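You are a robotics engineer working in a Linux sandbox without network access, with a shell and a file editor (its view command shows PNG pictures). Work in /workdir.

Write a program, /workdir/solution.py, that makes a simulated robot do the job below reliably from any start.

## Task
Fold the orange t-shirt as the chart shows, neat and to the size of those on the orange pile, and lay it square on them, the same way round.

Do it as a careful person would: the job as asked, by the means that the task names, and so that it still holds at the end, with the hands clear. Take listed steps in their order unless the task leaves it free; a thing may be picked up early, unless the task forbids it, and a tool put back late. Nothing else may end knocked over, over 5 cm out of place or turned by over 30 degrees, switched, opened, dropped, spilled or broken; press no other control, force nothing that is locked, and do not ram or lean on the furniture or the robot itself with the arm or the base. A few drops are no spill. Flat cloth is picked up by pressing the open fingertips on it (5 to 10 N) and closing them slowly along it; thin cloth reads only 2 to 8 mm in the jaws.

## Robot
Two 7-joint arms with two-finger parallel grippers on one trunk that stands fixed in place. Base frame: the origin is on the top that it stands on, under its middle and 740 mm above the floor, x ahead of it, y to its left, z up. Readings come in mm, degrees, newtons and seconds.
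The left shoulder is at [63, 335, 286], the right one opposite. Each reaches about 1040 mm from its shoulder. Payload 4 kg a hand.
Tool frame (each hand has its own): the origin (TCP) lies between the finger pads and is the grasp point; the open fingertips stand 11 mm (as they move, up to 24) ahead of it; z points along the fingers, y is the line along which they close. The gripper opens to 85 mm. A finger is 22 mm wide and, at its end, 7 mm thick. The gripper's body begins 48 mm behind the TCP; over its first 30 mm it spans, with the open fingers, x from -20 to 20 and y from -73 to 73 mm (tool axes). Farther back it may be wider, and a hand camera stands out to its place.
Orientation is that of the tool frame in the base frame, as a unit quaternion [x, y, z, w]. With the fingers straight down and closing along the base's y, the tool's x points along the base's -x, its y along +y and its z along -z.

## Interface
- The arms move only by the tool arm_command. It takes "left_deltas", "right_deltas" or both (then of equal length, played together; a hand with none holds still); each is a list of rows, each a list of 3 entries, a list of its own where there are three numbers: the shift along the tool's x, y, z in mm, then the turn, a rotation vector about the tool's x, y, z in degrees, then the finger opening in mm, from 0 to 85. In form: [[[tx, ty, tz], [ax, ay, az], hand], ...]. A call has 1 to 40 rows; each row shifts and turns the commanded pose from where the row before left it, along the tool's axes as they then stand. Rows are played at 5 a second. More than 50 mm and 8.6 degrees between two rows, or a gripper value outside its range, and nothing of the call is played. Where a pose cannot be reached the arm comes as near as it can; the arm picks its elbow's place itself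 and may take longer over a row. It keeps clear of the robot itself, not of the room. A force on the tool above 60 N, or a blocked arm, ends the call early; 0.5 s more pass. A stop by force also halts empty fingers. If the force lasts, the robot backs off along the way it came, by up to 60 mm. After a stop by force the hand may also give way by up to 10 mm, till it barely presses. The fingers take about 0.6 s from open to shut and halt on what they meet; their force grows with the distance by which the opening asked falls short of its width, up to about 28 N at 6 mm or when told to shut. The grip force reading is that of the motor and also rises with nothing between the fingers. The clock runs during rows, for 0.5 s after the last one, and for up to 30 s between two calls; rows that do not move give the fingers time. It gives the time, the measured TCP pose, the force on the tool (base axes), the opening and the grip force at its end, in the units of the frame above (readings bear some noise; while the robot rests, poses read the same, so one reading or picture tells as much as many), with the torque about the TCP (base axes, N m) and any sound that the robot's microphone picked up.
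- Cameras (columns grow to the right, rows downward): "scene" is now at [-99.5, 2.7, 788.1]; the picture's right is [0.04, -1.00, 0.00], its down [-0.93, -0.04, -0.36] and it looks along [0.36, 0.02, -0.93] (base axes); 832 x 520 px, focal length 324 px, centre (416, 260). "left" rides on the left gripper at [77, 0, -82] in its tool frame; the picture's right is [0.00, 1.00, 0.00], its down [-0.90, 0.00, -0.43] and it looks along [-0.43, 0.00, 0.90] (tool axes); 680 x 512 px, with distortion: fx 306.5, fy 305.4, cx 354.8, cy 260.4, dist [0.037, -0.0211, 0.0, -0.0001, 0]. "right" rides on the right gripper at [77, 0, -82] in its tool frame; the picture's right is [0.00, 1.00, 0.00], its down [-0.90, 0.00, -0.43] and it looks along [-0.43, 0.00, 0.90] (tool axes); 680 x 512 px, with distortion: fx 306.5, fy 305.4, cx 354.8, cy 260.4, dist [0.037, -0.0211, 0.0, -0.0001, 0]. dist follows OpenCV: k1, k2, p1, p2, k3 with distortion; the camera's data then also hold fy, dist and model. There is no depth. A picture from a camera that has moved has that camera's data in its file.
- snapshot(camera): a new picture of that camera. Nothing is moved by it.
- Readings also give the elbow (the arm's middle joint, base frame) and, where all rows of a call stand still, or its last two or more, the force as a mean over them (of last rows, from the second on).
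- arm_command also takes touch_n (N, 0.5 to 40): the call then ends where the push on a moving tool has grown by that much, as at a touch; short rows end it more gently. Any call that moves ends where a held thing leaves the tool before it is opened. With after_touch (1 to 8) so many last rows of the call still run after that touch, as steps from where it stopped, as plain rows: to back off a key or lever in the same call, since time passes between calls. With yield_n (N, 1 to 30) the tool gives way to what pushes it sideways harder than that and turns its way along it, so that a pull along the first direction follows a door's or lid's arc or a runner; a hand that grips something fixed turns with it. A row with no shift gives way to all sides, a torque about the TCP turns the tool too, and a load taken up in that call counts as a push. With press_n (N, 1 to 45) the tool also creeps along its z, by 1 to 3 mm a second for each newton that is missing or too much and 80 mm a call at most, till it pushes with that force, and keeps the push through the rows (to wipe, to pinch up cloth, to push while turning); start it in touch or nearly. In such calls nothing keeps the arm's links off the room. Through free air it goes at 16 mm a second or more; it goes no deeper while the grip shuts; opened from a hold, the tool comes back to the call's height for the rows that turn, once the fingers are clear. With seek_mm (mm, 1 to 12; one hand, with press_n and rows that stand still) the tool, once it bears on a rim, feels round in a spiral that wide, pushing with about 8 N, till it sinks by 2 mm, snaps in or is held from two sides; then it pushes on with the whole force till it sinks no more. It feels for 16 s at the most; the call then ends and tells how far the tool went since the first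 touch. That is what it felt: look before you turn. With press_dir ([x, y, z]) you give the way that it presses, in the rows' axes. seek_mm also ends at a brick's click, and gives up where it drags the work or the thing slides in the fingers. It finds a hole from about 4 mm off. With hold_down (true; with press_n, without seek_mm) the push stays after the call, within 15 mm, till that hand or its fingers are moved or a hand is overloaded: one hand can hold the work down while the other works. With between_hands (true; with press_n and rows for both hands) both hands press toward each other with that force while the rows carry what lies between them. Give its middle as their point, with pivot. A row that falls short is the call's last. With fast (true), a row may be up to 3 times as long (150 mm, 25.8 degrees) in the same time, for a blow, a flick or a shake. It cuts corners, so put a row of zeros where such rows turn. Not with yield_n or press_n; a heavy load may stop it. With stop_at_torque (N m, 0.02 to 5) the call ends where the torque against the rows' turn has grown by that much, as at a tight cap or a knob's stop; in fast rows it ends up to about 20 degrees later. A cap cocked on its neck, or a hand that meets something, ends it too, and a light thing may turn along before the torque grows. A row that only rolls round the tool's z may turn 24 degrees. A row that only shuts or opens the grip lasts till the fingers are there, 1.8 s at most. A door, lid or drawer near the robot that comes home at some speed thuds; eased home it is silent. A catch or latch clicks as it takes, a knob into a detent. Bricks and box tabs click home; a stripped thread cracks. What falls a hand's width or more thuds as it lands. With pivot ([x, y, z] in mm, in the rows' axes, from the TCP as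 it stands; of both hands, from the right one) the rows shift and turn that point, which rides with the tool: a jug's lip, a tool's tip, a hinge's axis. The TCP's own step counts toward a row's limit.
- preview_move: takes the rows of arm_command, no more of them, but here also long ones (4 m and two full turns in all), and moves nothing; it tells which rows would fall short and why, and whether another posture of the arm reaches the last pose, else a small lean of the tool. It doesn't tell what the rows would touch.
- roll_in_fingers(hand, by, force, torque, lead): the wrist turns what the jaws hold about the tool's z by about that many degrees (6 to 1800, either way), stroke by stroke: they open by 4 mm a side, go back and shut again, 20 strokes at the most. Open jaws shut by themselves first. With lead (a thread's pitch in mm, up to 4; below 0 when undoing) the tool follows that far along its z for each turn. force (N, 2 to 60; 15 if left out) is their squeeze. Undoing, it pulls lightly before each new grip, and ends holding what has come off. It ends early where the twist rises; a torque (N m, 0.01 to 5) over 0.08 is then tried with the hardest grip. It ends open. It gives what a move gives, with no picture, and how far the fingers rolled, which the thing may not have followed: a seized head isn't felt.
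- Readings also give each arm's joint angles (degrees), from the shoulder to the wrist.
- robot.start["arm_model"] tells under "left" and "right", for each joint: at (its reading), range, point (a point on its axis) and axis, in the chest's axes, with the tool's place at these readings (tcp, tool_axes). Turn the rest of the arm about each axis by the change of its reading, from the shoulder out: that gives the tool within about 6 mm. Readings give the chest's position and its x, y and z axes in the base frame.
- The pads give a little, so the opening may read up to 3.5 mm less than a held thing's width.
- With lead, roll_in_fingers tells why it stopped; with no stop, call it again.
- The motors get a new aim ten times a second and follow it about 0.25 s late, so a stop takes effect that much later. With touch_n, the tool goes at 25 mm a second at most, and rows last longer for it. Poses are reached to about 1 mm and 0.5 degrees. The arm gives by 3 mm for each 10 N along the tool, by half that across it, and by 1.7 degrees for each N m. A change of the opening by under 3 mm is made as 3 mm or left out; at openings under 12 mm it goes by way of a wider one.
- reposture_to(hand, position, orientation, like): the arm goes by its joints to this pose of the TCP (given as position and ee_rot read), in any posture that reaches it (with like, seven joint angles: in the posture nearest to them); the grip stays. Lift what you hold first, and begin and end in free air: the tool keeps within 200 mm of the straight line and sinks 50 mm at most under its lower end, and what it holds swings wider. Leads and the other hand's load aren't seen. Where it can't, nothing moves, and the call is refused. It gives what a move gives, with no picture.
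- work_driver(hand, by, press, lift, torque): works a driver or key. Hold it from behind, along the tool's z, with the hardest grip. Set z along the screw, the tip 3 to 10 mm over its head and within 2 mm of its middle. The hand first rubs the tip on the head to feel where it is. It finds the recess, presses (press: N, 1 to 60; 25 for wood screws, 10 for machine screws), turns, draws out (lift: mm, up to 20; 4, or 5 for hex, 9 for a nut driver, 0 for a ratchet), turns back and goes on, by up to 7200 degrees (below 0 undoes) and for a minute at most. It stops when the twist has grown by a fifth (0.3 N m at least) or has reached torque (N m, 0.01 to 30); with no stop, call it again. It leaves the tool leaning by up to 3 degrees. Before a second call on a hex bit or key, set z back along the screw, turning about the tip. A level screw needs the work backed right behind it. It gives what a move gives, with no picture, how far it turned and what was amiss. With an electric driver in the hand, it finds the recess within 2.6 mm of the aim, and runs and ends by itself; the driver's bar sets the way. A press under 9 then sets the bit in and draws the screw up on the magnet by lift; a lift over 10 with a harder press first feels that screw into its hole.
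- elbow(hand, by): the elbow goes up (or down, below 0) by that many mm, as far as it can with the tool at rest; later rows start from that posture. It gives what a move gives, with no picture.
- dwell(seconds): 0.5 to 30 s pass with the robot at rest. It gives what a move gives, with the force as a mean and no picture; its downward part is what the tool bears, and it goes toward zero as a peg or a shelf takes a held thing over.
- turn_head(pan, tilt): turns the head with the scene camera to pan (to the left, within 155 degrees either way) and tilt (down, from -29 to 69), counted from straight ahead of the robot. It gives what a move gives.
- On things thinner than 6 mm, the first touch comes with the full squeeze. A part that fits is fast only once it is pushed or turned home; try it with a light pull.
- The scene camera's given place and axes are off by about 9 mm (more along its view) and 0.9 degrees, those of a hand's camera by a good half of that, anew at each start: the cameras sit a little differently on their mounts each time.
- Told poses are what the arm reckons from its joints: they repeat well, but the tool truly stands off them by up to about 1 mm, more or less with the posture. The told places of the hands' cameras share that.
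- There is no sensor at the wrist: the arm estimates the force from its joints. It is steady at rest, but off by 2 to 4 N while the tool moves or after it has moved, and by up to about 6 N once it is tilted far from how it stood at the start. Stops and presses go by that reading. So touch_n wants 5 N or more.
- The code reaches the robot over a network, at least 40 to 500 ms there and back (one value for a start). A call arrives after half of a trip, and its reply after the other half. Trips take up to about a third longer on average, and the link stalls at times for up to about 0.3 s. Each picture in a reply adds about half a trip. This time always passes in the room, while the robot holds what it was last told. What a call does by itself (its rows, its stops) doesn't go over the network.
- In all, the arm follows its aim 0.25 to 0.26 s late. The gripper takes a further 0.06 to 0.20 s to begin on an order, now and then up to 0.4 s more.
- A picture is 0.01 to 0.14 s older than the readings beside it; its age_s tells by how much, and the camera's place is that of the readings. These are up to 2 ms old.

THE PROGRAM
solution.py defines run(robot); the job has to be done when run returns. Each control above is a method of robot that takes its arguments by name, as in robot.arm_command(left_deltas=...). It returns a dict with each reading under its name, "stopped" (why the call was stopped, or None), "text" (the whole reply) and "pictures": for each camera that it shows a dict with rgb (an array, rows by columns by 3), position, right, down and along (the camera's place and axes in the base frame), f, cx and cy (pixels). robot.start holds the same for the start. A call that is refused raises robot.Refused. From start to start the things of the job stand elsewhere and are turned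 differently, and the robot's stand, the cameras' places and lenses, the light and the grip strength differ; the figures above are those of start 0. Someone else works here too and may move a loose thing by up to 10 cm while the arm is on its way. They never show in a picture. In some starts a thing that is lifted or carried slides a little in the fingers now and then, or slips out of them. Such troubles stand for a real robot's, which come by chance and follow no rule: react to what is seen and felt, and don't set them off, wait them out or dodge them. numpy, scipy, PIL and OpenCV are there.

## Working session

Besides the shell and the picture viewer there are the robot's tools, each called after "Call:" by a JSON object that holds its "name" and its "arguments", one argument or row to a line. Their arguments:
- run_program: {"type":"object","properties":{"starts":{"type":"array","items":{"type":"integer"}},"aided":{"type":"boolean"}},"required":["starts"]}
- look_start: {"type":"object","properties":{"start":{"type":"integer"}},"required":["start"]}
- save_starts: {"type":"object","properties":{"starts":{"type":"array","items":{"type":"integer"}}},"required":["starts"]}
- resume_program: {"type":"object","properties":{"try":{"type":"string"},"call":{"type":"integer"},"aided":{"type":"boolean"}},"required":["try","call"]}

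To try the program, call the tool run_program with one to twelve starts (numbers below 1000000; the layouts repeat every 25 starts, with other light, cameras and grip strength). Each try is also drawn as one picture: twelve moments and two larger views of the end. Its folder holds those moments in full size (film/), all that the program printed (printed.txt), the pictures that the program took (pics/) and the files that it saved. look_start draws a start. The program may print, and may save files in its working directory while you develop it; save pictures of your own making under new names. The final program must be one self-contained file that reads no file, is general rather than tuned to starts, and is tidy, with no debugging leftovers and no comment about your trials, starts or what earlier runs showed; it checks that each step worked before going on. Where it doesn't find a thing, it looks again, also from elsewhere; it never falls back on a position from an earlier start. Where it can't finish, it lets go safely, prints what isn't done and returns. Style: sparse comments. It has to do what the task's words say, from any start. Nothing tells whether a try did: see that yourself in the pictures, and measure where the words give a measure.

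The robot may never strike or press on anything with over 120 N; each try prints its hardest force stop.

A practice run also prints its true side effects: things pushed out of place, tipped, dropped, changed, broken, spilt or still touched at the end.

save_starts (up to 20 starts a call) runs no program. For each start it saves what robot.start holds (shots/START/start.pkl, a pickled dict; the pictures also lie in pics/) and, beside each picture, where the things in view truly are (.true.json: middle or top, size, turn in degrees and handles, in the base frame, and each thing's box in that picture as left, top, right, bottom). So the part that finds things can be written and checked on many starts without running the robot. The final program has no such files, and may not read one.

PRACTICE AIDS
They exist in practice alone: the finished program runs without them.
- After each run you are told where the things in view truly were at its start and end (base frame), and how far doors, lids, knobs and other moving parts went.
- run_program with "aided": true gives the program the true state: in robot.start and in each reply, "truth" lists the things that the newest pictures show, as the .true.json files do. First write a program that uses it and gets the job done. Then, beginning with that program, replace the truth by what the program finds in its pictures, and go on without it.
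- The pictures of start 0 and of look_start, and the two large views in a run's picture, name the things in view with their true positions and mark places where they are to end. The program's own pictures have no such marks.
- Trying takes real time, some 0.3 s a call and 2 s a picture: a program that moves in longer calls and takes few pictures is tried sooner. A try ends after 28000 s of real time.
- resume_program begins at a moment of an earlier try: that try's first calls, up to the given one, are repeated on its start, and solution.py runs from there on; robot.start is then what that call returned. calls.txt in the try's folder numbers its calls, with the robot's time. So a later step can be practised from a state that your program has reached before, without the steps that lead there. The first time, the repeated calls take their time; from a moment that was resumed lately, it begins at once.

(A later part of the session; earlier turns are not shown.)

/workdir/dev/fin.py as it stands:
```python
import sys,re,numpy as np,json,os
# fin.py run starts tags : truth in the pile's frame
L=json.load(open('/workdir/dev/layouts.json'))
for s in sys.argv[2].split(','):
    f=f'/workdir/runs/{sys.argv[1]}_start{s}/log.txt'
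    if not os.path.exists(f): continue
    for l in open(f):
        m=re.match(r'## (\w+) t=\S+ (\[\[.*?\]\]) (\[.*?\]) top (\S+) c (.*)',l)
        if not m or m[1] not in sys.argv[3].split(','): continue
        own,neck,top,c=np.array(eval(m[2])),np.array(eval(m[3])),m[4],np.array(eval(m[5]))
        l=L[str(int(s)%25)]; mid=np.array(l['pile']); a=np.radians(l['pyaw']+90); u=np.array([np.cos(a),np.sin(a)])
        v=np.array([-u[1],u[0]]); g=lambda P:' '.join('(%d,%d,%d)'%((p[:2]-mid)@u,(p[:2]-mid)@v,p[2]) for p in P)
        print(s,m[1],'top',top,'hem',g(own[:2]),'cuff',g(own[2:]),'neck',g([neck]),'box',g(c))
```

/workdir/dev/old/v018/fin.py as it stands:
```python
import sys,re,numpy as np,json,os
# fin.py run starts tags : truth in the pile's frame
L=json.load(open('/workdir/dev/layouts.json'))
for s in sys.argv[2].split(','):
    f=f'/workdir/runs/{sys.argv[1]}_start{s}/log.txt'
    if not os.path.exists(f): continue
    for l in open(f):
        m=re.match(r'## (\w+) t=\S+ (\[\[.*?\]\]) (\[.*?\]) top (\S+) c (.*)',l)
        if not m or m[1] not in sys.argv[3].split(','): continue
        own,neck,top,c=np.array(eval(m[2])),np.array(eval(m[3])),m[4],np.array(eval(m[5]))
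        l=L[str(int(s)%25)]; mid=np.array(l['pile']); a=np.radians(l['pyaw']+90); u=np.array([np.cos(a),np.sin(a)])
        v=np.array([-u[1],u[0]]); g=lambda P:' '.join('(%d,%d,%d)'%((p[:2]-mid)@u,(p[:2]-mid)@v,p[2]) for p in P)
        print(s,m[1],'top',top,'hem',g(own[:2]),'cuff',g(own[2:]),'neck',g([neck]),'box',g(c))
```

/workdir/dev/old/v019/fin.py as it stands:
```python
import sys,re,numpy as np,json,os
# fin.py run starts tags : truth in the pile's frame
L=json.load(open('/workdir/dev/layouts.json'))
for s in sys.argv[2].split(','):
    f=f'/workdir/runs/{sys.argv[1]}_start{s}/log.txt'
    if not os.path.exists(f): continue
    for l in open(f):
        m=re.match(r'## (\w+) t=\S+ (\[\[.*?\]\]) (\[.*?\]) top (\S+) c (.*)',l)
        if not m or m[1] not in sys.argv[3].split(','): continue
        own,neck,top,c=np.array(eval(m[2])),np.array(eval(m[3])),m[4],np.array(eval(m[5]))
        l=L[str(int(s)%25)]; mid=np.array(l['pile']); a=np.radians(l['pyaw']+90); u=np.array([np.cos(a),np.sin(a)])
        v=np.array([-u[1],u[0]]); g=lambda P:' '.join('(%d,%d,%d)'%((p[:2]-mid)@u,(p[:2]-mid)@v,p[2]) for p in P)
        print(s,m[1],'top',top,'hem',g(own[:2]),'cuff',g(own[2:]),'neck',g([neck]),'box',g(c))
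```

```bash
cd /workdir; for s in 3 6 19 20 22 9 15 13 14 25 30 11; do echo "== $s"; grep -E "RETRY|FAILED|leant|back out|^end|push room|## (before|end)|stopped in|^pack" runs/033_start$s/log.txt | grep -v '!!.*stopped in' | sed -E 's/t=0 .* top/top/; s/ c \[.*//' | cut -c1-200; grep -c leant runs/033_start$s/log.txt; done
```

```text
== 3
   push room 77 [41,186,16,138,-21,19,295,-46,12,137,0,0] [1,111,16,149,0,4,194,-176,12,124,-5,-6] BEST
   push room 155 [133,216,16,125,-14,20,330,-68,12,125,0,0] [234,156,16,125,-1,1,430,-128,12,125,0,0] BEST
   push room 122 [355,-33,22,125,0,0,227,-124,21,125,0,0] [243,-33,22,215,0,0,333,-160,21,215,0,0] BEST
pack [296,-88] 32 [257,201] [113,110] [[62,-84],[59,84]] 59
## end top 78.0
end ('[-6,5]', -3.6, '[241,205]', '[4,0]')
0
== 6
   push room 117 [20,168,16,136,-17,17,268,-74,12,136,0,0] [0,110,16,124,-37,-1,193,-176,12,124,0,-10] BEST
   push room 170 [138,218,15,123,-11,17,325,-71,11,123,0,0] [218,179,15,123,-4,4,405,-112,11,123,0,0] BEST
   push room 119 [328,-13,20,124,0,0,199,-100,21,304,0,0] [253,-10,20,184,0,0,265,-166,21,364,0,0] BEST
pack [269,-87] 2 [258,205] [104,117] [[53,-84],[64,84]] 61
## end top 79.0
end ('[-1,-1]', 1.8, '[237,210]', '[17,-24]')
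0
== 19
   push room 78 [192,156,14,261,1,8,138,-194,15,261,-3,-20] [109,162,14,256,-4,13,23,-181,15,255,-1,-18] BEST
   push room 182 [282,109,12,253,0,0,179,-222,15,252,-6,-19] [334,169,12,263,0,0,292,-173,15,263,0,0] BEST
   push room 115 [299,-8,20,83,0,0,147,21,24,83,3,20] [159,-44,20,203,0,0,210,-192,24,203,-5,-6] BEST
pack [197,-108] 20 [261,210] [107,116] [[56,-84],[65,84]] 59
   back out left
## before top 82.0
## end top 74.0
end ('[-2,5]', -3.9, '[246,212]', '[8,-9]')
0
== 20
   push room 76 [181,150,14,260,1,8,121,-199,15,260,-4,-20] [110,162,14,256,-4,13,24,-181,15,255,-1,-18] BEST
   push room 201 [274,118,12,255,0,0,187,-217,15,256,-4,-16] [295,110,12,276,0,0,328,-234,15,276,0,0] BEST
   push room 89 [296,-55,21,99,0,0,143,-78,21,279,0,0] [197,216,21,189,-10,7,221,62,21,369,1,2] BEST
pack [222,138] 8 [250,209] [104,114] [[53,-84],[61,84]] 62
   back out left
## before top 74.0
t=515.3 r=3092 stopped in row 9 (right hand): the force on the tool passed its limit at 60 N (the readings are from after the stop); the commanded pose is now the measured one | r [42,-471,58,93,20,10
## end top 74.0
end ('[7,1]', 0.9, '[244,212]', '[14,-16]')
0
== 22
   push room 97 [195,153,14,257,2,8,113,-191,16,256,-5,-20] [165,164,14,252,-5,8,56,-173,16,252,0,-17] BEST
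   push room 227 [329,104,12,252,0,0,220,-224,14,252,-4,-11] [353,60,12,272,0,0,362,-285,14,272,0,0] BEST
RETRY fold_hem the shirt did not come along
   push room 236 [352,65,12,267,0,0,333,-271,12,87,0,0] [372,24,12,267,0,0,353,-310,12,87,0,0] BEST
   push room 51 [344,-186,23,87,0,-4,189,-184,23,267,-1,-12] [262,49,23,177,0,0,261,-107,23,357,0,0] BEST
pack [262,-34] -5 [252,226] [109,111] [[58,-84],[60,84]] 59
   back out left
## before top 78.0
## end top 84.0
end ('[13,0]', 6.0, '[246,220]', '[33,-18]')
RETRY inspect the shirt does not lie square on the pile
## end top 84.0
end ('[6,-2]', 4.2, '[250,215]', '[35,-16]')
0
== 9
   push room 75 [159,159,14,83,2,12,115,-195,16,263,-2,-20] [110,164,14,76,-4,13,24,-181,16,255,0,-18] BEST
   push room 201 [278,116,11,256,0,0,195,-221,15,256,-4,-16] [330,153,11,266,0,0,306,-191,15,266,0,0] BEST
   push room 91 [299,-63,21,88,0,0,143,-49,23,88,0,8] [153,-49,21,208,0,-1,220,-191,23,208,-4,-5] BEST
pack [202,-109] 25 [255,204] [106,114] [[55,-84],[63,84]] 59
RETRY stack a layer of the shirt stayed on the table
   push room 116 [191,-18,21,195,0,0,227,-169,22,195,-4,-1] [120,-64,21,225,-4,3,227,-178,22,225,-3,-2] BEST
pack [184,-111] 44 [252,210] [103,113] [[48,-84],[58,84]] 64
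   back out left
## before top 83.0
## end top 74.0
end ('[0,5]', -2.2, '[237,209]', '[11,-6]')
0
== 15
   push room 98 [114,180,16,98,-2,16,163,-175,15,278,2,-16] [49,171,16,104,-6,17,86,-183,15,276,-3,-18] BEST
   push room 238 [226,189,14,274,0,8,254,-154,12,95,0,0] [378,135,14,265,0,0,347,-207,12,85,0,0] BEST
   push room 79 [347,-90,22,84,0,0,194,-68,22,84,0,4] [245,-14,22,174,0,0,224,-168,22,174,-2,-2] BEST
pack [247,-90] -8 [254,214] [106,115] [[55,-84],[63,84]] 60
   back out left
## before top 95.0
## end top 76.0
end ('[10,0]', 96.7, '[219,246]', '[35,-35]')
RETRY inspect the shirt does not lie square on the pile
## end top 76.0
end ('[4,-3]', 95.0, '[215,250]', '[38,-34]')
RETRY inspect the shirt does not lie square on the pile
## end top 76.0
end ('[14,-2]', 7.7, '[248,216]', '[32,-34]')
RETRY inspect the shirt does not lie square on the pile
FAILED the shirt does not lie square on the pile
0
== 13
   push room 97 [122,181,15,98,-2,16,170,-172,14,277,2,-16] [49,171,15,104,-6,17,86,-183,14,276,-3,-18] BEST
   push room 238 [221,192,13,276,-1,8,254,-152,12,95,0,0] [373,137,13,266,0,0,346,-205,12,86,0,0] BEST
   push room 84 [344,-84,21,87,0,0,189,-72,22,87,0,4] [211,-42,21,197,0,0,252,-192,22,197,-1,-2] BEST
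pack [244,-114] 12 [255,207] [106,114] [[55,-84],[63,84]] 59
   back out left
## before top 79.0
## end top 71.0
end ('[-2,2]', 1.0, '[238,208]', '[8,-11]')
0
== 14
   push room 79 [96,189,16,101,-4,20,169,-160,14,282,2,-12] [42,179,16,103,2,17,104,-172,14,280,-4,-15] BEST
   push room 226 [218,210,14,100,-2,12,279,-132,12,100,0,0] [329,238,14,90,0,0,329,-108,12,90,0,0] BEST
   push room 80 [316,111,21,272,0,0,161,109,21,272,0,0] [317,-88,21,271,0,0,161,-92,21,271,0,0] BEST
pack [239,-75] 91 [250,222] [112,107] [[60,-84],[56,84]] 59
   back out left
## before top 77.0
## end top 80.0
end ('[5,2]', 3.6, '[242,224]', '[12,-7]')
0
== 25
   push room 73 [171,164,14,81,2,12,119,-189,15,262,-3,-20] [110,164,14,76,-4,13,24,-181,15,255,0,-18] BEST
   push room 202 [278,115,12,255,0,0,187,-220,15,255,-4,-16] [330,153,12,265,0,0,299,-191,15,265,0,0] BEST
   push room 71 [307,-68,21,84,0,0,153,-53,21,265,0,0] [165,-47,21,204,0,-2,230,-189,21,384,0,-7] BEST
pack [210,-111] 22 [255,213] [109,112] [[58,-84],[61,84]] 59
   back out left
## before top 81.0
t=517.3 r=3177 stopped in row 16 (right hand): the force on the tool passed its limit at 60 N (the readings are from after the stop); the commanded pose is now the measured one | r [-22,-492,102,107,1
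## end top 76.0
end ('[8,0]', 3.5, '[235,218]', '[23,-26]')
0
== 30
   push room 156 [141,133,13,94,-1,8,330,-198,12,94,0,0] [103,173,13,104,-4,15,344,-121,12,104,0,0] BEST
   push room 251 [261,208,13,284,-1,4,344,-123,12,104,0,0] [300,167,13,284,0,0,385,-162,12,104,0,0] BEST
pack [280,-75] -74 [265,199] [127,128] [[85,-84],[86,84]] 50
   back out right
## before top 77.0
## end top 104.0
end None
RETRY inspect the shirt does not lie square on the pile
## end top 104.0
end None
RETRY inspect the shirt does not lie square on the pile
## end top 104.0
end None
RETRY inspect the shirt does not lie square on the pile
FAILED the shirt does not lie square on the pile
0
== 11
   push room 72 [89,189,16,103,-4,20,170,-159,14,283,3,-12] [24,181,16,105,1,18,110,-164,14,284,-4,-13] BEST
   push room 202 [198,222,15,104,-4,16,284,-112,12,105,0,0] [319,219,15,84,0,0,285,-125,12,84,0,0] BEST
   push room 79 [137,68,21,84,0,0,293,53,21,264,0,0] [158,-131,21,84,0,0,313,-147,21,264,0,0] BEST
pack [236,-124] 84 [258,215] [115,110] [[64,-84],[59,84]] 59
   back out left
## before top 73.0
## end top 97.0
end ('[16,-5]', 96.8, '[227,249]', '[49,-33]')
RETRY inspect the shirt does not lie square on the pile
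## end top 97.0
end ('[7,-8]', 95.2, '[225,251]', '[52,-32]')
RETRY inspect the shirt does not lie square on the pile
## end top 97.0
end ('[19,-7]', 99.3, '[220,253]', '[47,-29]')
RETRY inspect the shirt does not lie square on the pile
FAILED the shirt does not lie square on the pile
0
```

```bash
cd /workdir; python3 dev/grid.py 033 19,20,22,9,15,13,14,25,30,11,3,6 before,end 0.75 3 "(0,340,0,340)"; python3 dev/fin.py 033 3,6,19,20,22,9,15,13,14,25,30,11 before,end
```

```text
3 end top 78.0 hem (104,41,50) (88,-47,52) cuff (28,-25,47) (19,12,54) neck (105,-5,53) box (90,-100,47) (111,91,46) (-110,114,47) (-124,-90,55)
6 end top 79.0 hem (91,35,52) (105,-36,57) cuff (47,-35,51) (23,41,50) neck (109,-23,59) box (-107,-108,46) (107,-104,40) (111,86,55) (-119,94,53)
19 before top 82.0 hem (103,39,52) (90,-41,56) cuff (6,61,51) (20,8,50) neck (111,-6,46) box (87,-107,44) (108,98,44) (-109,117,53) (-127,-95,55)
19 end top 74.0 hem (103,39,52) (89,-40,54) cuff (6,61,51) (20,8,50) neck (111,-5,43) box (101,-94,64) (108,98,44) (-108,117,55) (-127,-94,55)
20 before top 74.0 hem (111,47,52) (103,-32,58) cuff (14,49,51) (-3,22,51) neck (110,-14,49) box (-114,-104,50) (107,-105,52) (115,102,52) (-114,100,49)
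20 end top 74.0 hem (112,47,51) (101,-38,53) cuff (15,49,50) (-2,22,51) neck (122,-11,41) box (-111,-103,53) (109,-107,46) (115,102,52) (-111,99,56)
22 before top 78.0 hem (104,52,57) (126,-44,50) cuff (18,-20,47) (13,14,46) neck (112,16,59) box (-91,-119,55) (126,-101,40) (113,103,49) (-114,91,54)
22 end top 84.0 hem (105,53,58) (134,-33,39) cuff (25,-20,46) (18,14,46) neck (124,20,52) box (-58,-120,49) (141,-86,47) (113,104,47) (-106,76,58)
22 end top 84.0 hem (105,53,58) (134,-33,39) cuff (25,-20,46) (18,14,46) neck (124,20,52) box (-58,-120,49) (141,-86,47) (113,104,47) (-106,76,58)
9 before top 83.0 hem (95,26,51) (91,-49,60) cuff (15,53,51) (45,27,50) neck (104,-12,48) box (84,-105,54) (104,98,49) (-115,111,45) (-118,-92,65)
9 end top 74.0 hem (95,26,51) (95,-49,54) cuff (16,53,51) (46,27,50) neck (108,-9,47) box (99,-98,64) (104,99,49) (-105,117,54) (-114,-92,55)
15 before top 95.0 hem (91,64,51) (114,-47,57) cuff (12,64,52) (44,33,49) neck (98,-8,64) box (-97,-114,54) (118,-103,44) (92,109,48) (-130,86,52)
15 end top 76.0 hem (94,65,51) (124,-45,50) cuff (27,55,52) (63,26,48) neck (131,-3,36) box (-76,-117,48) (141,-93,47) (92,110,46) (-112,74,60)
15 end top 76.0 hem (94,65,51) (124,-45,50) cuff (27,55,52) (63,26,48) neck (131,-3,36) box (-76,-117,48) (141,-93,47) (92,110,46) (-112,74,60)
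15 end top 76.0 hem (94,65,51) (124,-45,50) cuff (27,55,52) (63,26,48) neck (131,-3,36) box (-76,-117,48) (141,-93,47) (92,110,46) (-112,74,60)
13 before top 79.0 hem (99,52,52) (100,-38,60) cuff (21,59,53) (25,-45,54) neck (107,-10,53) box (-115,-101,44) (104,-94,71) (105,100,45) (-121,102,50)
13 end top 71.0 hem (99,53,52) (102,-37,52) cuff (21,59,53) (25,-45,54) neck (108,-8,47) box (-115,-101,44) (109,-96,57) (105,100,45) (-120,101,51)
14 before top 77.0 hem (109,56,57) (116,-52,56) cuff (1,-20,55) (4,-9,51) neck (102,20,47) box (-96,-115,53) (115,-108,51) (118,104,50) (-119,99,49)
14 end top 80.0 hem (112,55,53) (119,-48,51) cuff (3,-20,55) (5,-9,52) neck (109,9,49) box (-92,-113,55) (117,-110,44) (118,105,50) (-114,99,57)
25 before top 81.0 hem (102,46,51) (110,-49,61) cuff (13,56,52) (27,22,51) neck (109,-6,60) box (-108,-109,50) (113,-110,50) (109,90,61) (-113,104,46)
25 end top 76.0 hem (104,46,50) (120,-40,49) cuff (15,56,52) (35,23,51) neck (120,-9,56) box (-93,-112,54) (120,-106,44) (97,100,42) (-111,94,57)
30 before top 77.0 hem (85,56,45) (56,-81,50) cuff (30,-21,52) (50,9,61) neck (117,-13,42) box (-141,-75,56) (93,-115,44) (119,89,41) (-116,108,47)
30 end top 104.0 hem (82,41,49) (22,-91,53) cuff (-12,-18,53) (36,0,57) neck (18,-59,69) box (-172,-68,29) (13,-107,48) (81,90,53) (-125,111,47)
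30 end top 104.0 hem (82,41,49) (22,-91,53) cuff (-12,-18,53) (36,0,57) neck (18,-59,69) box (-172,-68,29) (13,-107,48) (81,90,53) (-125,111,47)
30 end top 104.0 hem (82,41,49) (22,-91,53) cuff (-12,-18,53) (36,0,57) neck (18,-59,69) box (-172,-68,29) (13,-107,48) (81,90,53) (-125,111,47)
11 before top 73.0 hem (105,40,54) (103,-49,50) cuff (12,-40,46) (25,-7,48) neck (107,10,46) box (-111,-116,59) (101,-108,43) (103,96,59) (-117,102,51)
11 end top 97.0 hem (110,45,48) (119,-46,47) cuff (38,-39,46) (37,-8,49) neck (127,19,33) box (-58,-129,54) (140,-93,32) (108,98,61) (-94,79,68)
11 end top 97.0 hem (110,45,48) (119,-46,47) cuff (38,-39,46) (37,-8,49) neck (127,19,33) box (-58,-129,54) (140,-93,32) (108,98,61) (-94,79,68)
11 end top 97.0 hem (110,45,48) (119,-46,47) cuff (38,-39,46) (37,-8,49) neck (127,19,33) box (-58,-129,54) (140,-93,32) (108,98,61) (-94,79,68)
```

View /workdir/pics/t.png

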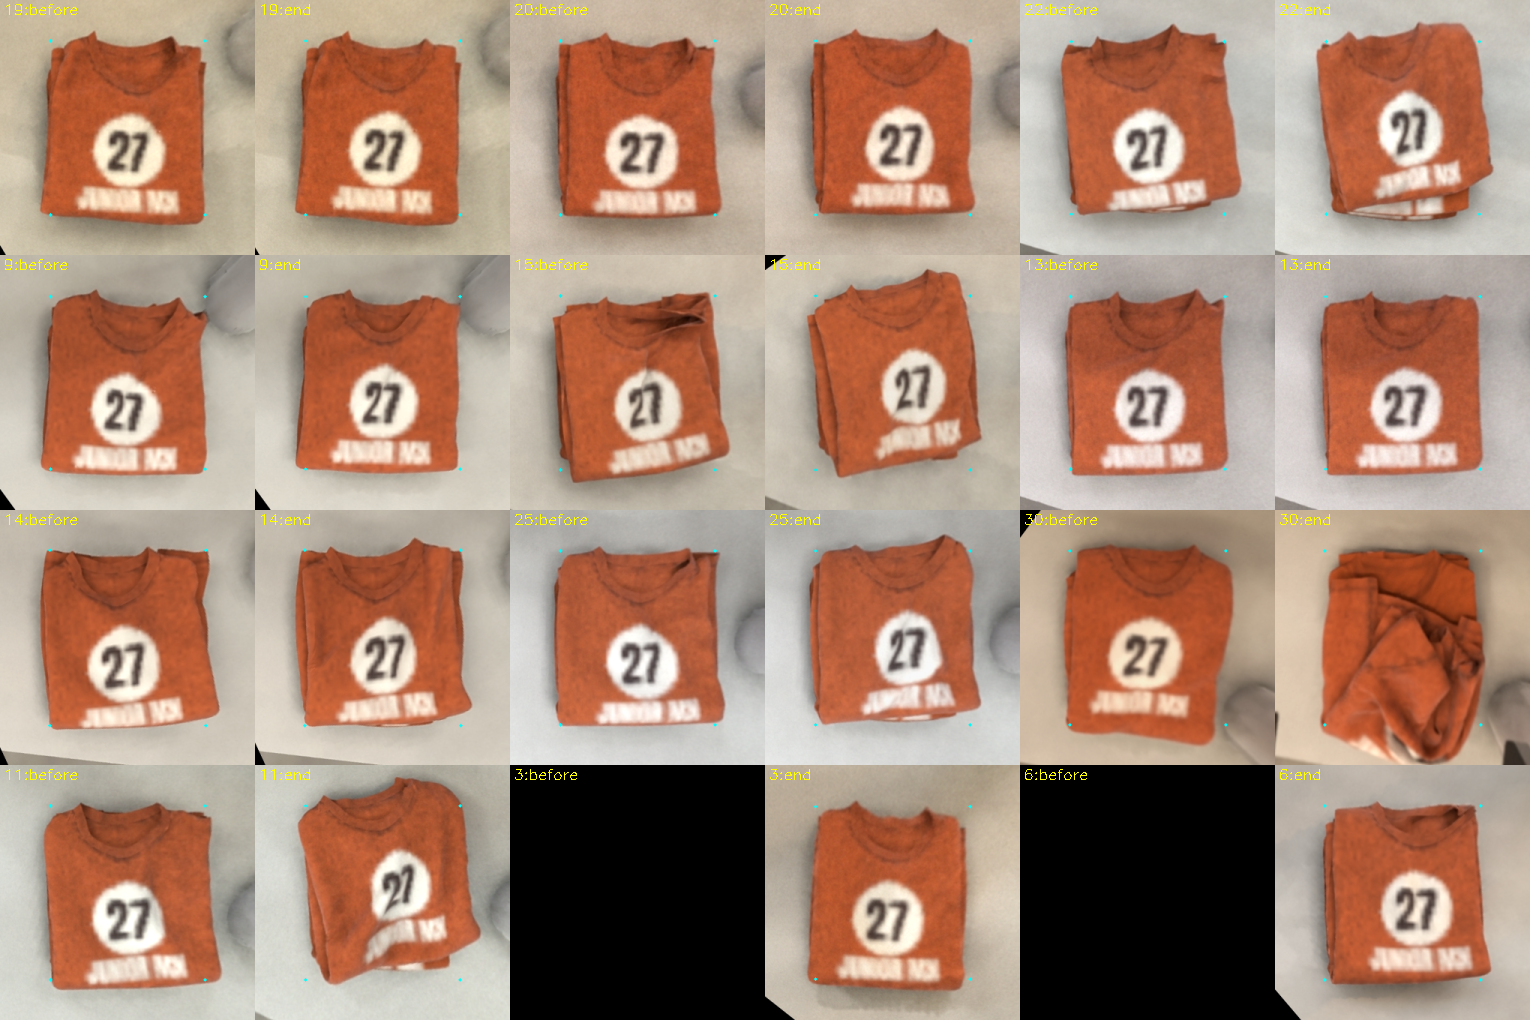

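```bash
cd /workdir; for r in 033_start15 031_start15 031_start20 033_start20 033_start22 033_start11 033_start13 033_start9 033_start19 033_start14 033_start25; do echo "== $r"; awk '/left behind/{n=0; delete a} {a[n++]=$0} /## before/{for(i=0;i<n;i++) print a[i]; exit}' runs/$r/log.txt | grep -A9 "## hang" | grep -v -E "elbow|## hang" | sed -E 's/ t=0 .* top/ top/; s/ c \[.*//; s/r=[0-9]+//; s/F\[[^]]*\]//g' | head -7| cut -c1-150; grep "left behind" runs/$r/log.txt | tail -1;  grep "## before" runs/$r/log.txt | sed -E 's/ t=0 .* top/ top/; s/ c \[.*//'; done; ls runs/033_start15/film | head -20
```

```text
== 033_start15
t=450.6   | l [103,-533,67,112,-13,-30] e4/1  w7.6 | r [161,-686,59,112,19,6] e2/0  w8.0
## laid top 91.0
t=453.1   | l [88,-538,69,111,-17,-31] e1/0  w35.6 | r [147,-692,52,112,19,5] e1/1  w36.4
   back out left
t=455.9   | l [101,-512,108,111,-17,-31] e1/0  w35.6 | r [98,-711,52,112,18,5] e1/0  w36.0
t=460.2   | l [236,-30,274,158,-10,-16] e1/0  w35.6 | r [236,-600,269,133,9,3] e3/0  w36.0
t=464.1   | l [379,477,331,206,0,0] e2/0  w35.6 | r [380,-479,331,155,0,0] e1/0  w36.0
left behind [0. 0.] [8.4, 7.6]
## before top 95.0
== 031_start15
t=470.4   | l [102,-532,66,112,-14,-30] e2/1  w6.4 | r [158,-685,60,112,18,6] e1/0  w8.0
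## laid top 88.0
t=473.6   | l [88,-537,68,112,-17,-31] e1/0  w36.4 | r [144,-691,51,112,18,6] e1/0  w36.4
   back out left
t=476.4   | l [102,-512,109,112,-17,-31] e1/0  w36.4 | r [97,-710,51,112,18,6] e1/0  w36.0
STEP smooth() at 476.4
t=480.6   | l [238,-33,274,158,-10,-16] e2/1  w36.4 | r [234,-597,269,132,10,3] e1/0  w36.0
left behind [0. 0.] [8.4, 6.4]
## before top 93.0
== 031_start20
t=545.3   | l [62,-476,67,93,-25,-20] e3/1  w6.2 | r [65,-636,60,93,16,1] e3/0  w7.4
## laid top 89.0
t=548.4   | l [48,-477,67,93,-31,-21] e2/0  w34.3 | r [51,-637,49,93,16,1] e1/0  w34.3
   back out left
t=550.1   | l [74,-461,108,93,-31,-21] e1/0  w34.3 | r [0,-639,50,93,16,1] e0/0  w34.3
STEP smooth() at 550.1
t=554.3   | l [219,-16,272,149,-18,-10] e2/0  w34.3 | r [180,-564,265,122,8,0] e1/0  w34.3
left behind [0. 0.] [7.4, 6.6]
## before top 98.0
== 033_start20
t=467.5   | l [64,-475,67,93,-25,-20] e3/1  w6.6 | r [67,-637,61,93,16,1] e2/0  w8.2
## laid top 95.0
t=474.1   | l [49,-476,69,93,-31,-21] e1/0  w35.9 | r [52,-639,50,93,16,1] e0/0  w35.9
   back out left
t=475.8   | l [73,-459,109,93,-31,-20] e1/0  w35.9 | r [-2,-641,49,93,16,1] e1/0  w35.9
t=481.3   | l [216,-15,270,149,-18,-10] e2/0  w35.9 | r [178,-566,266,122,8,1] e2/0  w35.9
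left behind [0. 0.] [8.2, 6.6]
## before top 74.0
== 033_start22
t=499.7   | l [131,-556,67,107,-9,-34] e3/0  w8.3 | r [173,-710,62,107,16,5] e2/0  w7.6
## laid top 96.0
t=501.2   | l [115,-559,68,107,-12,-36] e3/1  w36.4 | r [159,-715,52,107,16,5] e1/0  w36.0
   back out left
t=502.6   | l [124,-530,108,107,-12,-36] e1/0  w36.4 | r [109,-729,53,107,16,5] e1/0  w35.6
t=506.8   | l [250,-39,276,155,-7,-18] e2/0  w36.4 | r [242,-607,270,130,8,2] e1/0  w35.6
t=510.6   | l [380,478,331,205,0,0] e1/0  w36.4 | r [380,-478,330,155,0,0] e0/0  w35.6
left behind [0. 0.] [7.9, 8.3]
## before top 78.0
== 033_start11
t=495.7   | l [40,-496,71,117,-30,-24] e2/0  w8.4 | r [90,-648,60,117,14,6] e0/0  w7.9
## laid top 91.0
t=500.6   | l [28,-502,72,117,-34,-26] e1/0  w36.1 | r [77,-656,51,117,14,6] e1/0  w36.1
   back out left
t=503.6   | l [54,-481,109,117,-34,-26] e0/0  w36.3 | r [31,-679,50,117,13,6] e0/0  w35.6
t=507.9   | l [211,-22,273,159,-19,-13] e1/0  w36.3 | r [198,-584,269,135,7,3] e2/0  w35.6
left behind [0. 0.] [7.3, 8.4]
## before top 73.0
== 033_start13
t=487.8   | l [132,-505,64,108,-9,-25] e3/1  w8.5 | r [184,-658,61,108,29,2] e1/0  w8.5
## laid top 86.0
t=489.8   | l [117,-509,65,108,-11,-25] e2/0  w36.4 | r [170,-662,58,108,29,2] e0/0  w36.4
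   back out left
t=491.6   | l [127,-487,109,108,-11,-25] e1/0  w36.4 | r [121,-678,57,108,29,2] e1/0  w36.4
t=497.2   | l [247,-37,268,154,-7,-14] e2/0  w36.4 | r [241,-585,263,130,16,1] e1/0  w36.4
t=500.5   | l [380,479,332,206,0,0] e2/0  w36.4 | r [381,-478,330,155,0,0] e1/0  w36.4
left behind [0. 0.] [8.5, 8.5]
## before top 79.0
== 033_start9
t=589.0   | l [104,-442,62,88,-19,-15] e2/1  w6.7 | r [75,-605,60,77,16,-3] e1/0  w7.5
## laid top 92.0
t=592.1   | l [93,-442,66,93,-25,-15] e1/1  w34.8 | r [60,-601,50,77,16,-3] e1/0  w35.7
   back out left
t=594.0   | l [114,-430,109,95,-26,-16] e0/0  w34.8 | r [5,-589,51,77,16,-3] e1/0  w35.7
t=598.1   | l [240,8,275,149,-14,-8] e3/0  w34.8 | r [187,-536,269,115,8,-1] e1/0  w35.7
t=601.0   | l [379,480,330,206,0,0] e2/0  w34.8 | r [381,-478,330,155,0,0] e1/0  w35.7
left behind [0. 0.] [7.5, 6.7]
## before top 83.0
== 033_start19
t=456.9   | l [93,-473,63,81,-18,-20] e3/0  w7.2 | r [72,-634,60,80,16,-2] e3/1  w8.9
## laid top 88.0
t=459.8   | l [79,-472,63,81,-22,-20] e3/0  w36.0 | r [57,-632,50,80,16,-2] e1/0  w36.0
   back out left
t=461.2   | l [97,-456,106,80,-23,-19] e0/0  w36.0 | r [6,-624,50,80,16,-2] e1/0  w36.0
t=466.8   | l [225,-30,264,139,-14,-10] e1/0  w36.0 | r [177,-557,259,114,9,-1] e0/0  w36.0
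t=469.8   | l [380,480,329,206,0,0] e1/0  w36.0 | r [379,-479,331,155,0,0] e1/0  w36.0
left behind [0. 0.] [9.1, 7.2]
## before top 82.0
== 033_start14
t=473.5   | l [127,-476,62,96,-10,-20] e4/1  w6.8 | r [139,-644,59,96,18,2] e1/1  w7.2
## laid top 96.0
t=476.4   | l [112,-476,62,96,-14,-20] e2/1  w34.8 | r [124,-647,50,96,18,2] e2/0  w34.0
   back out left
t=477.9   | l [124,-459,106,96,-14,-20] e2/0  w34.8 | r [74,-652,50,96,18,2] e1/0  w34.0
t=482.8   | l [240,-25,266,147,-8,-11] e2/0  w34.8 | r [214,-572,262,123,10,1] e1/0  w34.0
t=486.0   | l [380,478,332,205,0,0] e2/0  w34.8 | r [380,-478,330,155,0,0] e1/0  w34.0
left behind [0. 0.] [7.2, 6.8]
## before top 77.0
== 033_start25
t=473.4   | l [62,-471,87,107,-29,-21] e28/7  w7.6 | r [90,-629,71,107,14,4] e20/1  w8.7
   !! [76,72,-6,30,-29,67,6] [-71,27,36,128,-41,46,66] [62,-471,87,107,-29,-21,90,-629,71,107,14,4] ["left hand out of reach, approached as far as the
t=476.6   | l [43,-477,71,107,-53,-31] e3/0  w7.6 | r [75,-634,60,107,14,4] e1/0  w9.1
## laid top 85.0
t=479.6   | l [27,-480,77,107,-53,-30] e2/1  w35.7 | r [61,-639,51,107,14,4] e1/0  w36.1
   back out left
t=481.1   | l [66,-459,101,107,-53,-30] e1/0  w35.7 | r [12,-654,50,107,14,4] e0/0  w36.1
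left behind [0. 0.] [9.1, 8.0]
## before top 81.0
00_0s.png
01_36s.png
02_94s.png
03_127s.png
04_158s.png
05_179s.png
06_219s.png
07_264s.png
08_317s.png
09_410s.png
10_451s.png
11_518s.png
```

```bash
cd /workdir; python3 - <<'E'
import cv2,numpy as np
L=[cv2.resize(cv2.imread(f'runs/{r}/o_before.png')[20:200,120:320],None,fx=2.5,fy=2.5,interpolation=cv2.INTER_CUBIC) for r in ('033_start15','031_start15','031_start20','033_start9','033_start19','033_start25')]
cv2.imwrite('pics/t.png',np.vstack([np.hstack(L[:3]),np.hstack(L[3:])]))
E
for r in 033_start15 031_start15 031_start20 033_start22 033_start13; do grep -E "## (hang|laid|before)" runs/$r/log.txt | cut -c1-220; done; for r in 030_start215 029_start15 030_start220; do echo $r; grep -B4 -A2 "back out" runs/$r/log.txt | sed -E 's/r=[0-9]+//; s/F\[[^]]*\]//g' | cut -c1-170 | tail -7; done
```

```text
## hang t=0 [[359, -587, 299], [319, -464, 305], [355, -583, 216], [349, -556, 257]] [348, -514, 283] top 309.0 c [[297, -415, 287], [269, -444, 214], [349, -627, 97], [383, -613, 234]]
## laid t=0 [[149, -670, 75], [122, -547, 88], [201, -646, 51], [160, -630, 47]] [141, -597, 69] top 91.0 c [[232, -438, 56], [82, -510, 45], [156, -709, 63], [341, -611, 51]]
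## before t=0 [[128, -677, 51], [63, -583, 57], [201, -646, 52], [159, -630, 49]] [93, -613, 64] top 95.0 c [[232, -438, 54], [37, -533, 44], [145, -719, 48], [341, -611, 52]]
## hang t=0 [[360, -569, 308], [317, -470, 297], [357, -580, 208], [323, -519, 211]] [349, -516, 282] top 312.0 c [[308, -428, 278], [274, -440, 252], [349, -639, 102], [380, -619, 165]]
## laid t=0 [[147, -653, 84], [116, -550, 75], [209, -634, 52], [185, -571, 51]] [140, -598, 66] top 88.0 c [[257, -443, 51], [78, -511, 51], [160, -703, 67], [333, -638, 47]]
## before t=0 [[108, -664, 57], [77, -575, 53], [209, -634, 52], [185, -571, 51]] [92, -610, 56] top 93.0 c [[257, -443, 51], [52, -522, 51], [126, -708, 49], [333, -638, 47]]
## hang t=0 [[288, -580, 298], [287, -493, 289], [282, -600, 206], [285, -584, 237]] [301, -538, 286] top 306.0 c [[287, -440, 280], [270, -436, 262], [255, -657, 100], [298, -643, 288]]
## laid t=0 [[59, -589, 84], [67, -505, 76], [127, -602, 49], [98, -589, 53]] [79, -548, 72] top 89.0 c [[241, -450, 54], [53, -447, 53], [64, -656, 72], [245, -653, 48]]
## before t=0 [[28, -585, 53], [27, -511, 59], [128, -602, 50], [98, -585, 55]] [72, -524, 80] top 98.0 c [[242, -449, 51], [17, -452, 55], [35, -646, 53], [244, -652, 50]]
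## hang t=0 [[391, -615, 293], [361, -499, 298], [336, -553, 220], [345, -586, 229]] [382, -565, 288] top 314.0 c [[340, -458, 289], [298, -468, 116], [347, -666, 116], [404, -669, 279]]
## laid t=0 [[173, -684, 74], [154, -568, 80], [188, -598, 47], [204, -630, 46]] [168, -633, 68] top 96.0 c [[262, -470, 57], [110, -536, 50], [171, -735, 81], [349, -664, 55]]
## before t=0 [[129, -694, 57], [78, -609, 50], [188, -598, 47], [204, -630, 46]] [110, -662, 59] top 78.0 c [[262, -470, 55], [60, -555, 40], [136, -745, 49], [349, -664, 54]]
## hang t=0 [[388, -562, 308], [359, -461, 301], [389, -566, 234], [354, -467, 231]] [378, -495, 275] top 311.0 c [[340, -404, 282], [314, -431, 90], [379, -618, 111], [411, -598, 160]]
## laid t=0 [[166, -632, 83], [150, -533, 82], [214, -620, 52], [176, -522, 52]] [169, -564, 64] top 86.0 c [[291, -423, 46], [116, -493, 51], [180, -677, 74], [363, -614, 49]]
## before t=0 [[138, -639, 52], [107, -553, 60], [214, -620, 53], [176, -522, 54]] [110, -582, 53] top 79.0 c [[291, -423, 44], [86, -502, 71], [148, -686, 45], [363, -614, 50]]
030_start215
t=451.8   | l [105,-534,66,112,-13,-30] e4/1  w7.3 | r [162,-686,60,112,19,6] e1/0  w7.6
   elbow right [83,66] 1.3 [-73,34,25,117,-44,49,62]
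t=455.1   | l [91,-538,66,112,-16,-31] e3/0  w35.3 | r [148,-692,52,112,19,6] e1/0  w35.6
   elbow right [68,36] 1.3 [-83,34,14,116,-38,46,58]
   back out left
t=458.1   | l [104,-513,106,112,-17,-31] e1/1  w35.3 | r [101,-710,52,112,19,6] e0/0  w35.6
STEP inspect() at 458.1
029_start15
030_start220
t=438.4   | l [68,-474,66,93,-24,-20] e3/1  w7.2 | r [67,-632,59,93,17,1] e3/1  w7.2
   elbow right [86,59] 1.2 [-87,28,25,130,-44,41,61]
t=440.6   | l [54,-475,68,93,-29,-20] e1/0  w34.5 | r [52,-632,49,92,16,1] e1/1  w34.5
   elbow right [63,16] 1.4 [-102,28,8,128,-34,35,52]
   back out left
t=443.5   | l [78,-459,108,93,-30,-20] e1/0  w33.9 | r [1,-636,50,92,16,1] e1/0  w34.5
STEP inspect() at 443.5grep: runs/029_start15/log.txt: No such file or directory
```

View /workdir/pics/t.png

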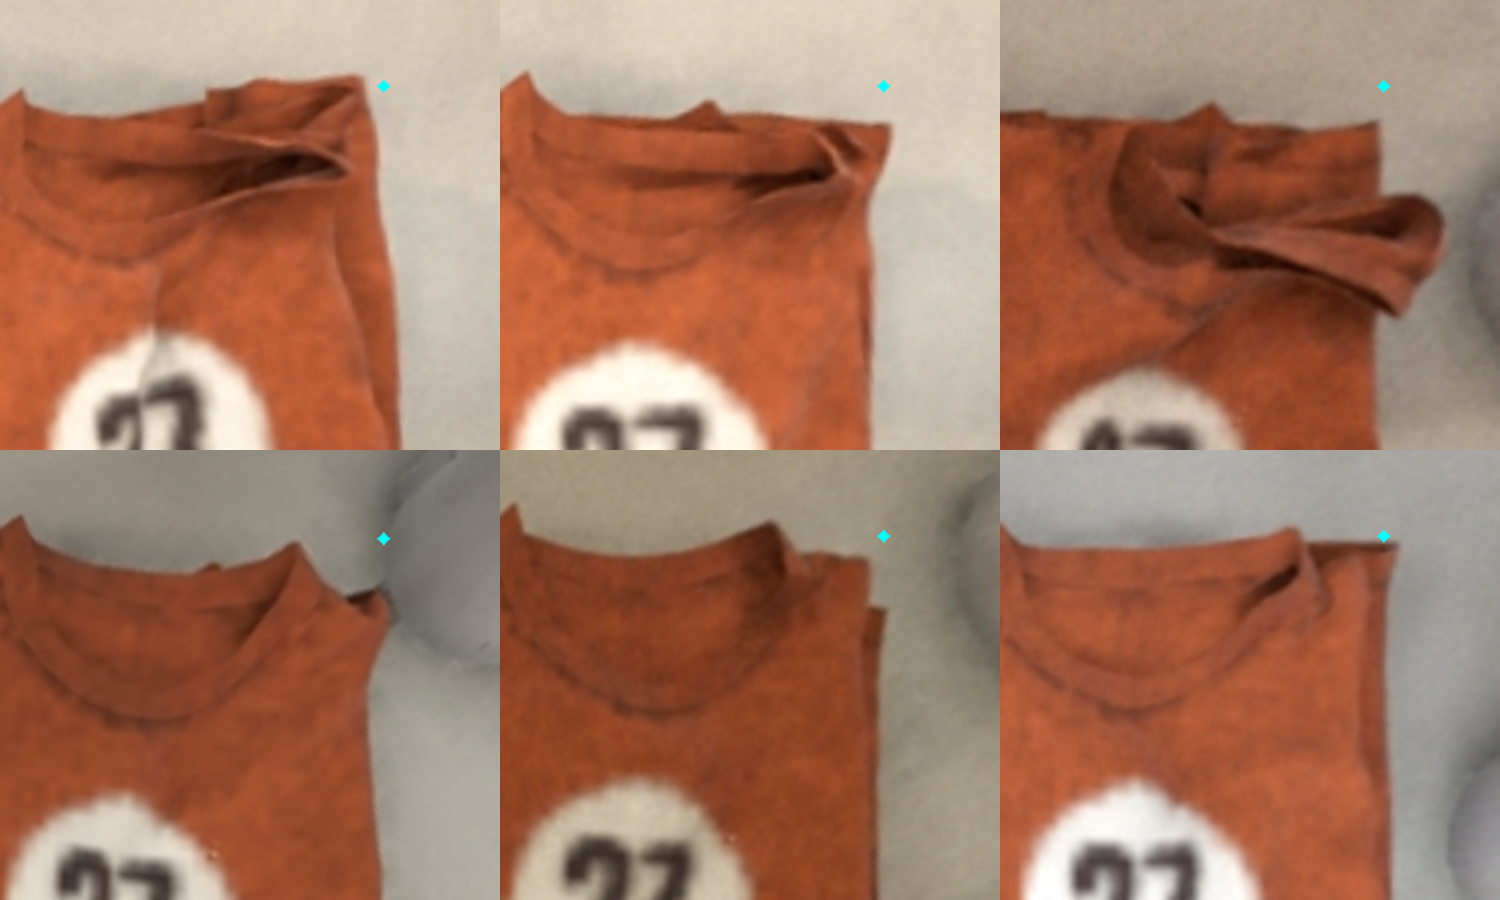

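```bash
cd /workdir; python3 - <<'E'
import cv2,numpy as np,glob
R=['033_start15','031_start15','031_start20','030_start220','033_start6','033_start25','033_start20','033_start22','033_start11','033_start13','033_start14','033_start9','033_start19','033_start3','030_start215']
L=[]
for r in R:
    f=sorted(glob.glob(f'runs/{r}/o_pack[1-9].png'))[-1]
    im=cv2.resize(cv2.imread(f)[20:150,40:300],None,fx=2,fy=2,interpolation=cv2.INTER_CUBIC); cv2.putText(im,r,(5,250),0,.6,(0,255,255),1); L.append(im)
cv2.imwrite('pics/t.png',np.vstack([np.hstack(L[i:i+3]) for i in range(0,15,3)]))
E
for r in 033_start15 031_start15 031_start20 030_start220 033_start6 033_start25 033_start20 033_start22 033_start11 033_start13 033_start14 033_start9 033_start19 033_start3 030_start215; do echo $r $(grep -E "^take" runs/$r/log.txt | tail -1); done; grep -n "COLLAR_TIP\|^OUTLINE\|^LENGTH" -A1 dev/vision.py | head -30
```

```text
033_start15 take {'right': '[319,-185,12,82,-16,2]', 'left': '[349,-31,15,82,-18,-10]'}
031_start15 take {'right': '[343,-127,12,84,-16,2]', 'left': '[365,29,14,84,-17,-10]'}
031_start20 take {'right': '[309,-112,12,133,-12,-11]', 'left': '[207,7,14,133,-4,-20]'}
030_start220 take {'right': '[321,-83,13,132,-15,-8]', 'left': '[219,31,14,132,-4,-20]'}
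033_start6 take {'right': '[355,-168,12,92,-16,0]', 'left': '[362,-11,15,92,-16,-12]'}
033_start25 take {'right': '[321,-152,13,112,-16,-2]', 'left': '[267,-9,14,112,-10,-17]'}
033_start20 take {'right': '[317,66,12,98,-16,-2]', 'left': '[303,223,15,98,-14,-14]'}
033_start22 take {'right': '[343,-121,13,85,-16,5]', 'left': '[357,32,14,85,-17,-11]'}
033_start11 take {'right': '[324,-38,13,174,-6,-16]', 'left': '[172,-29,14,174,10,-17]'}
033_start13 take {'right': '[345,-177,12,102,-16,-3]', 'left': '[318,-22,14,102,-13,-15]'}
033_start14 take {'right': '[311,16,15,181,-16,-16]', 'left': '[149,9,13,181,-4,-16]'}
033_start9 take {'right': '[299,-116,13,134,-11,-11]', 'left': '[197,4,15,134,-3,-20]'}
033_start19 take {'right': '[306,-158,12,110,-15,-5]', 'left': '[262,-7,14,110,-11,-17]'}
033_start3 take {'right': '[416,-108,13,122,-16,-5]', 'left': '[333,21,14,122,-7,-19]'}
030_start215 take {'right': '[300,-190,12,72,-15,5]', 'left': '[353,-42,14,72,-19,-7]'}
6:LENGTH, SHOULDER_LINE, HALF_WIDTH, COLLAR_TIP, SLEEVE = 480., 468., 176., 54., vec(365, 262)
7:OUTLINE = vec((0, HALF_WIDTH), (287, HALF_WIDTH), (287, 215), SLEEVE, (415, 205), (LENGTH, COLLAR_TIP))
8:OUTLINE = np.r_[OUTLINE, OUTLINE[::-1] * vec(1, -1)]
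9-
--
152:    if abs(u) > 70 or abs(abs(v) - COLLAR_TIP) > 40:
153-        raise Failed("the shirt's collar is not to be seen")
154:    return Frame(expected.at(u, v - np.sign(v) * COLLAR_TIP), expected.degrees)
155-
```

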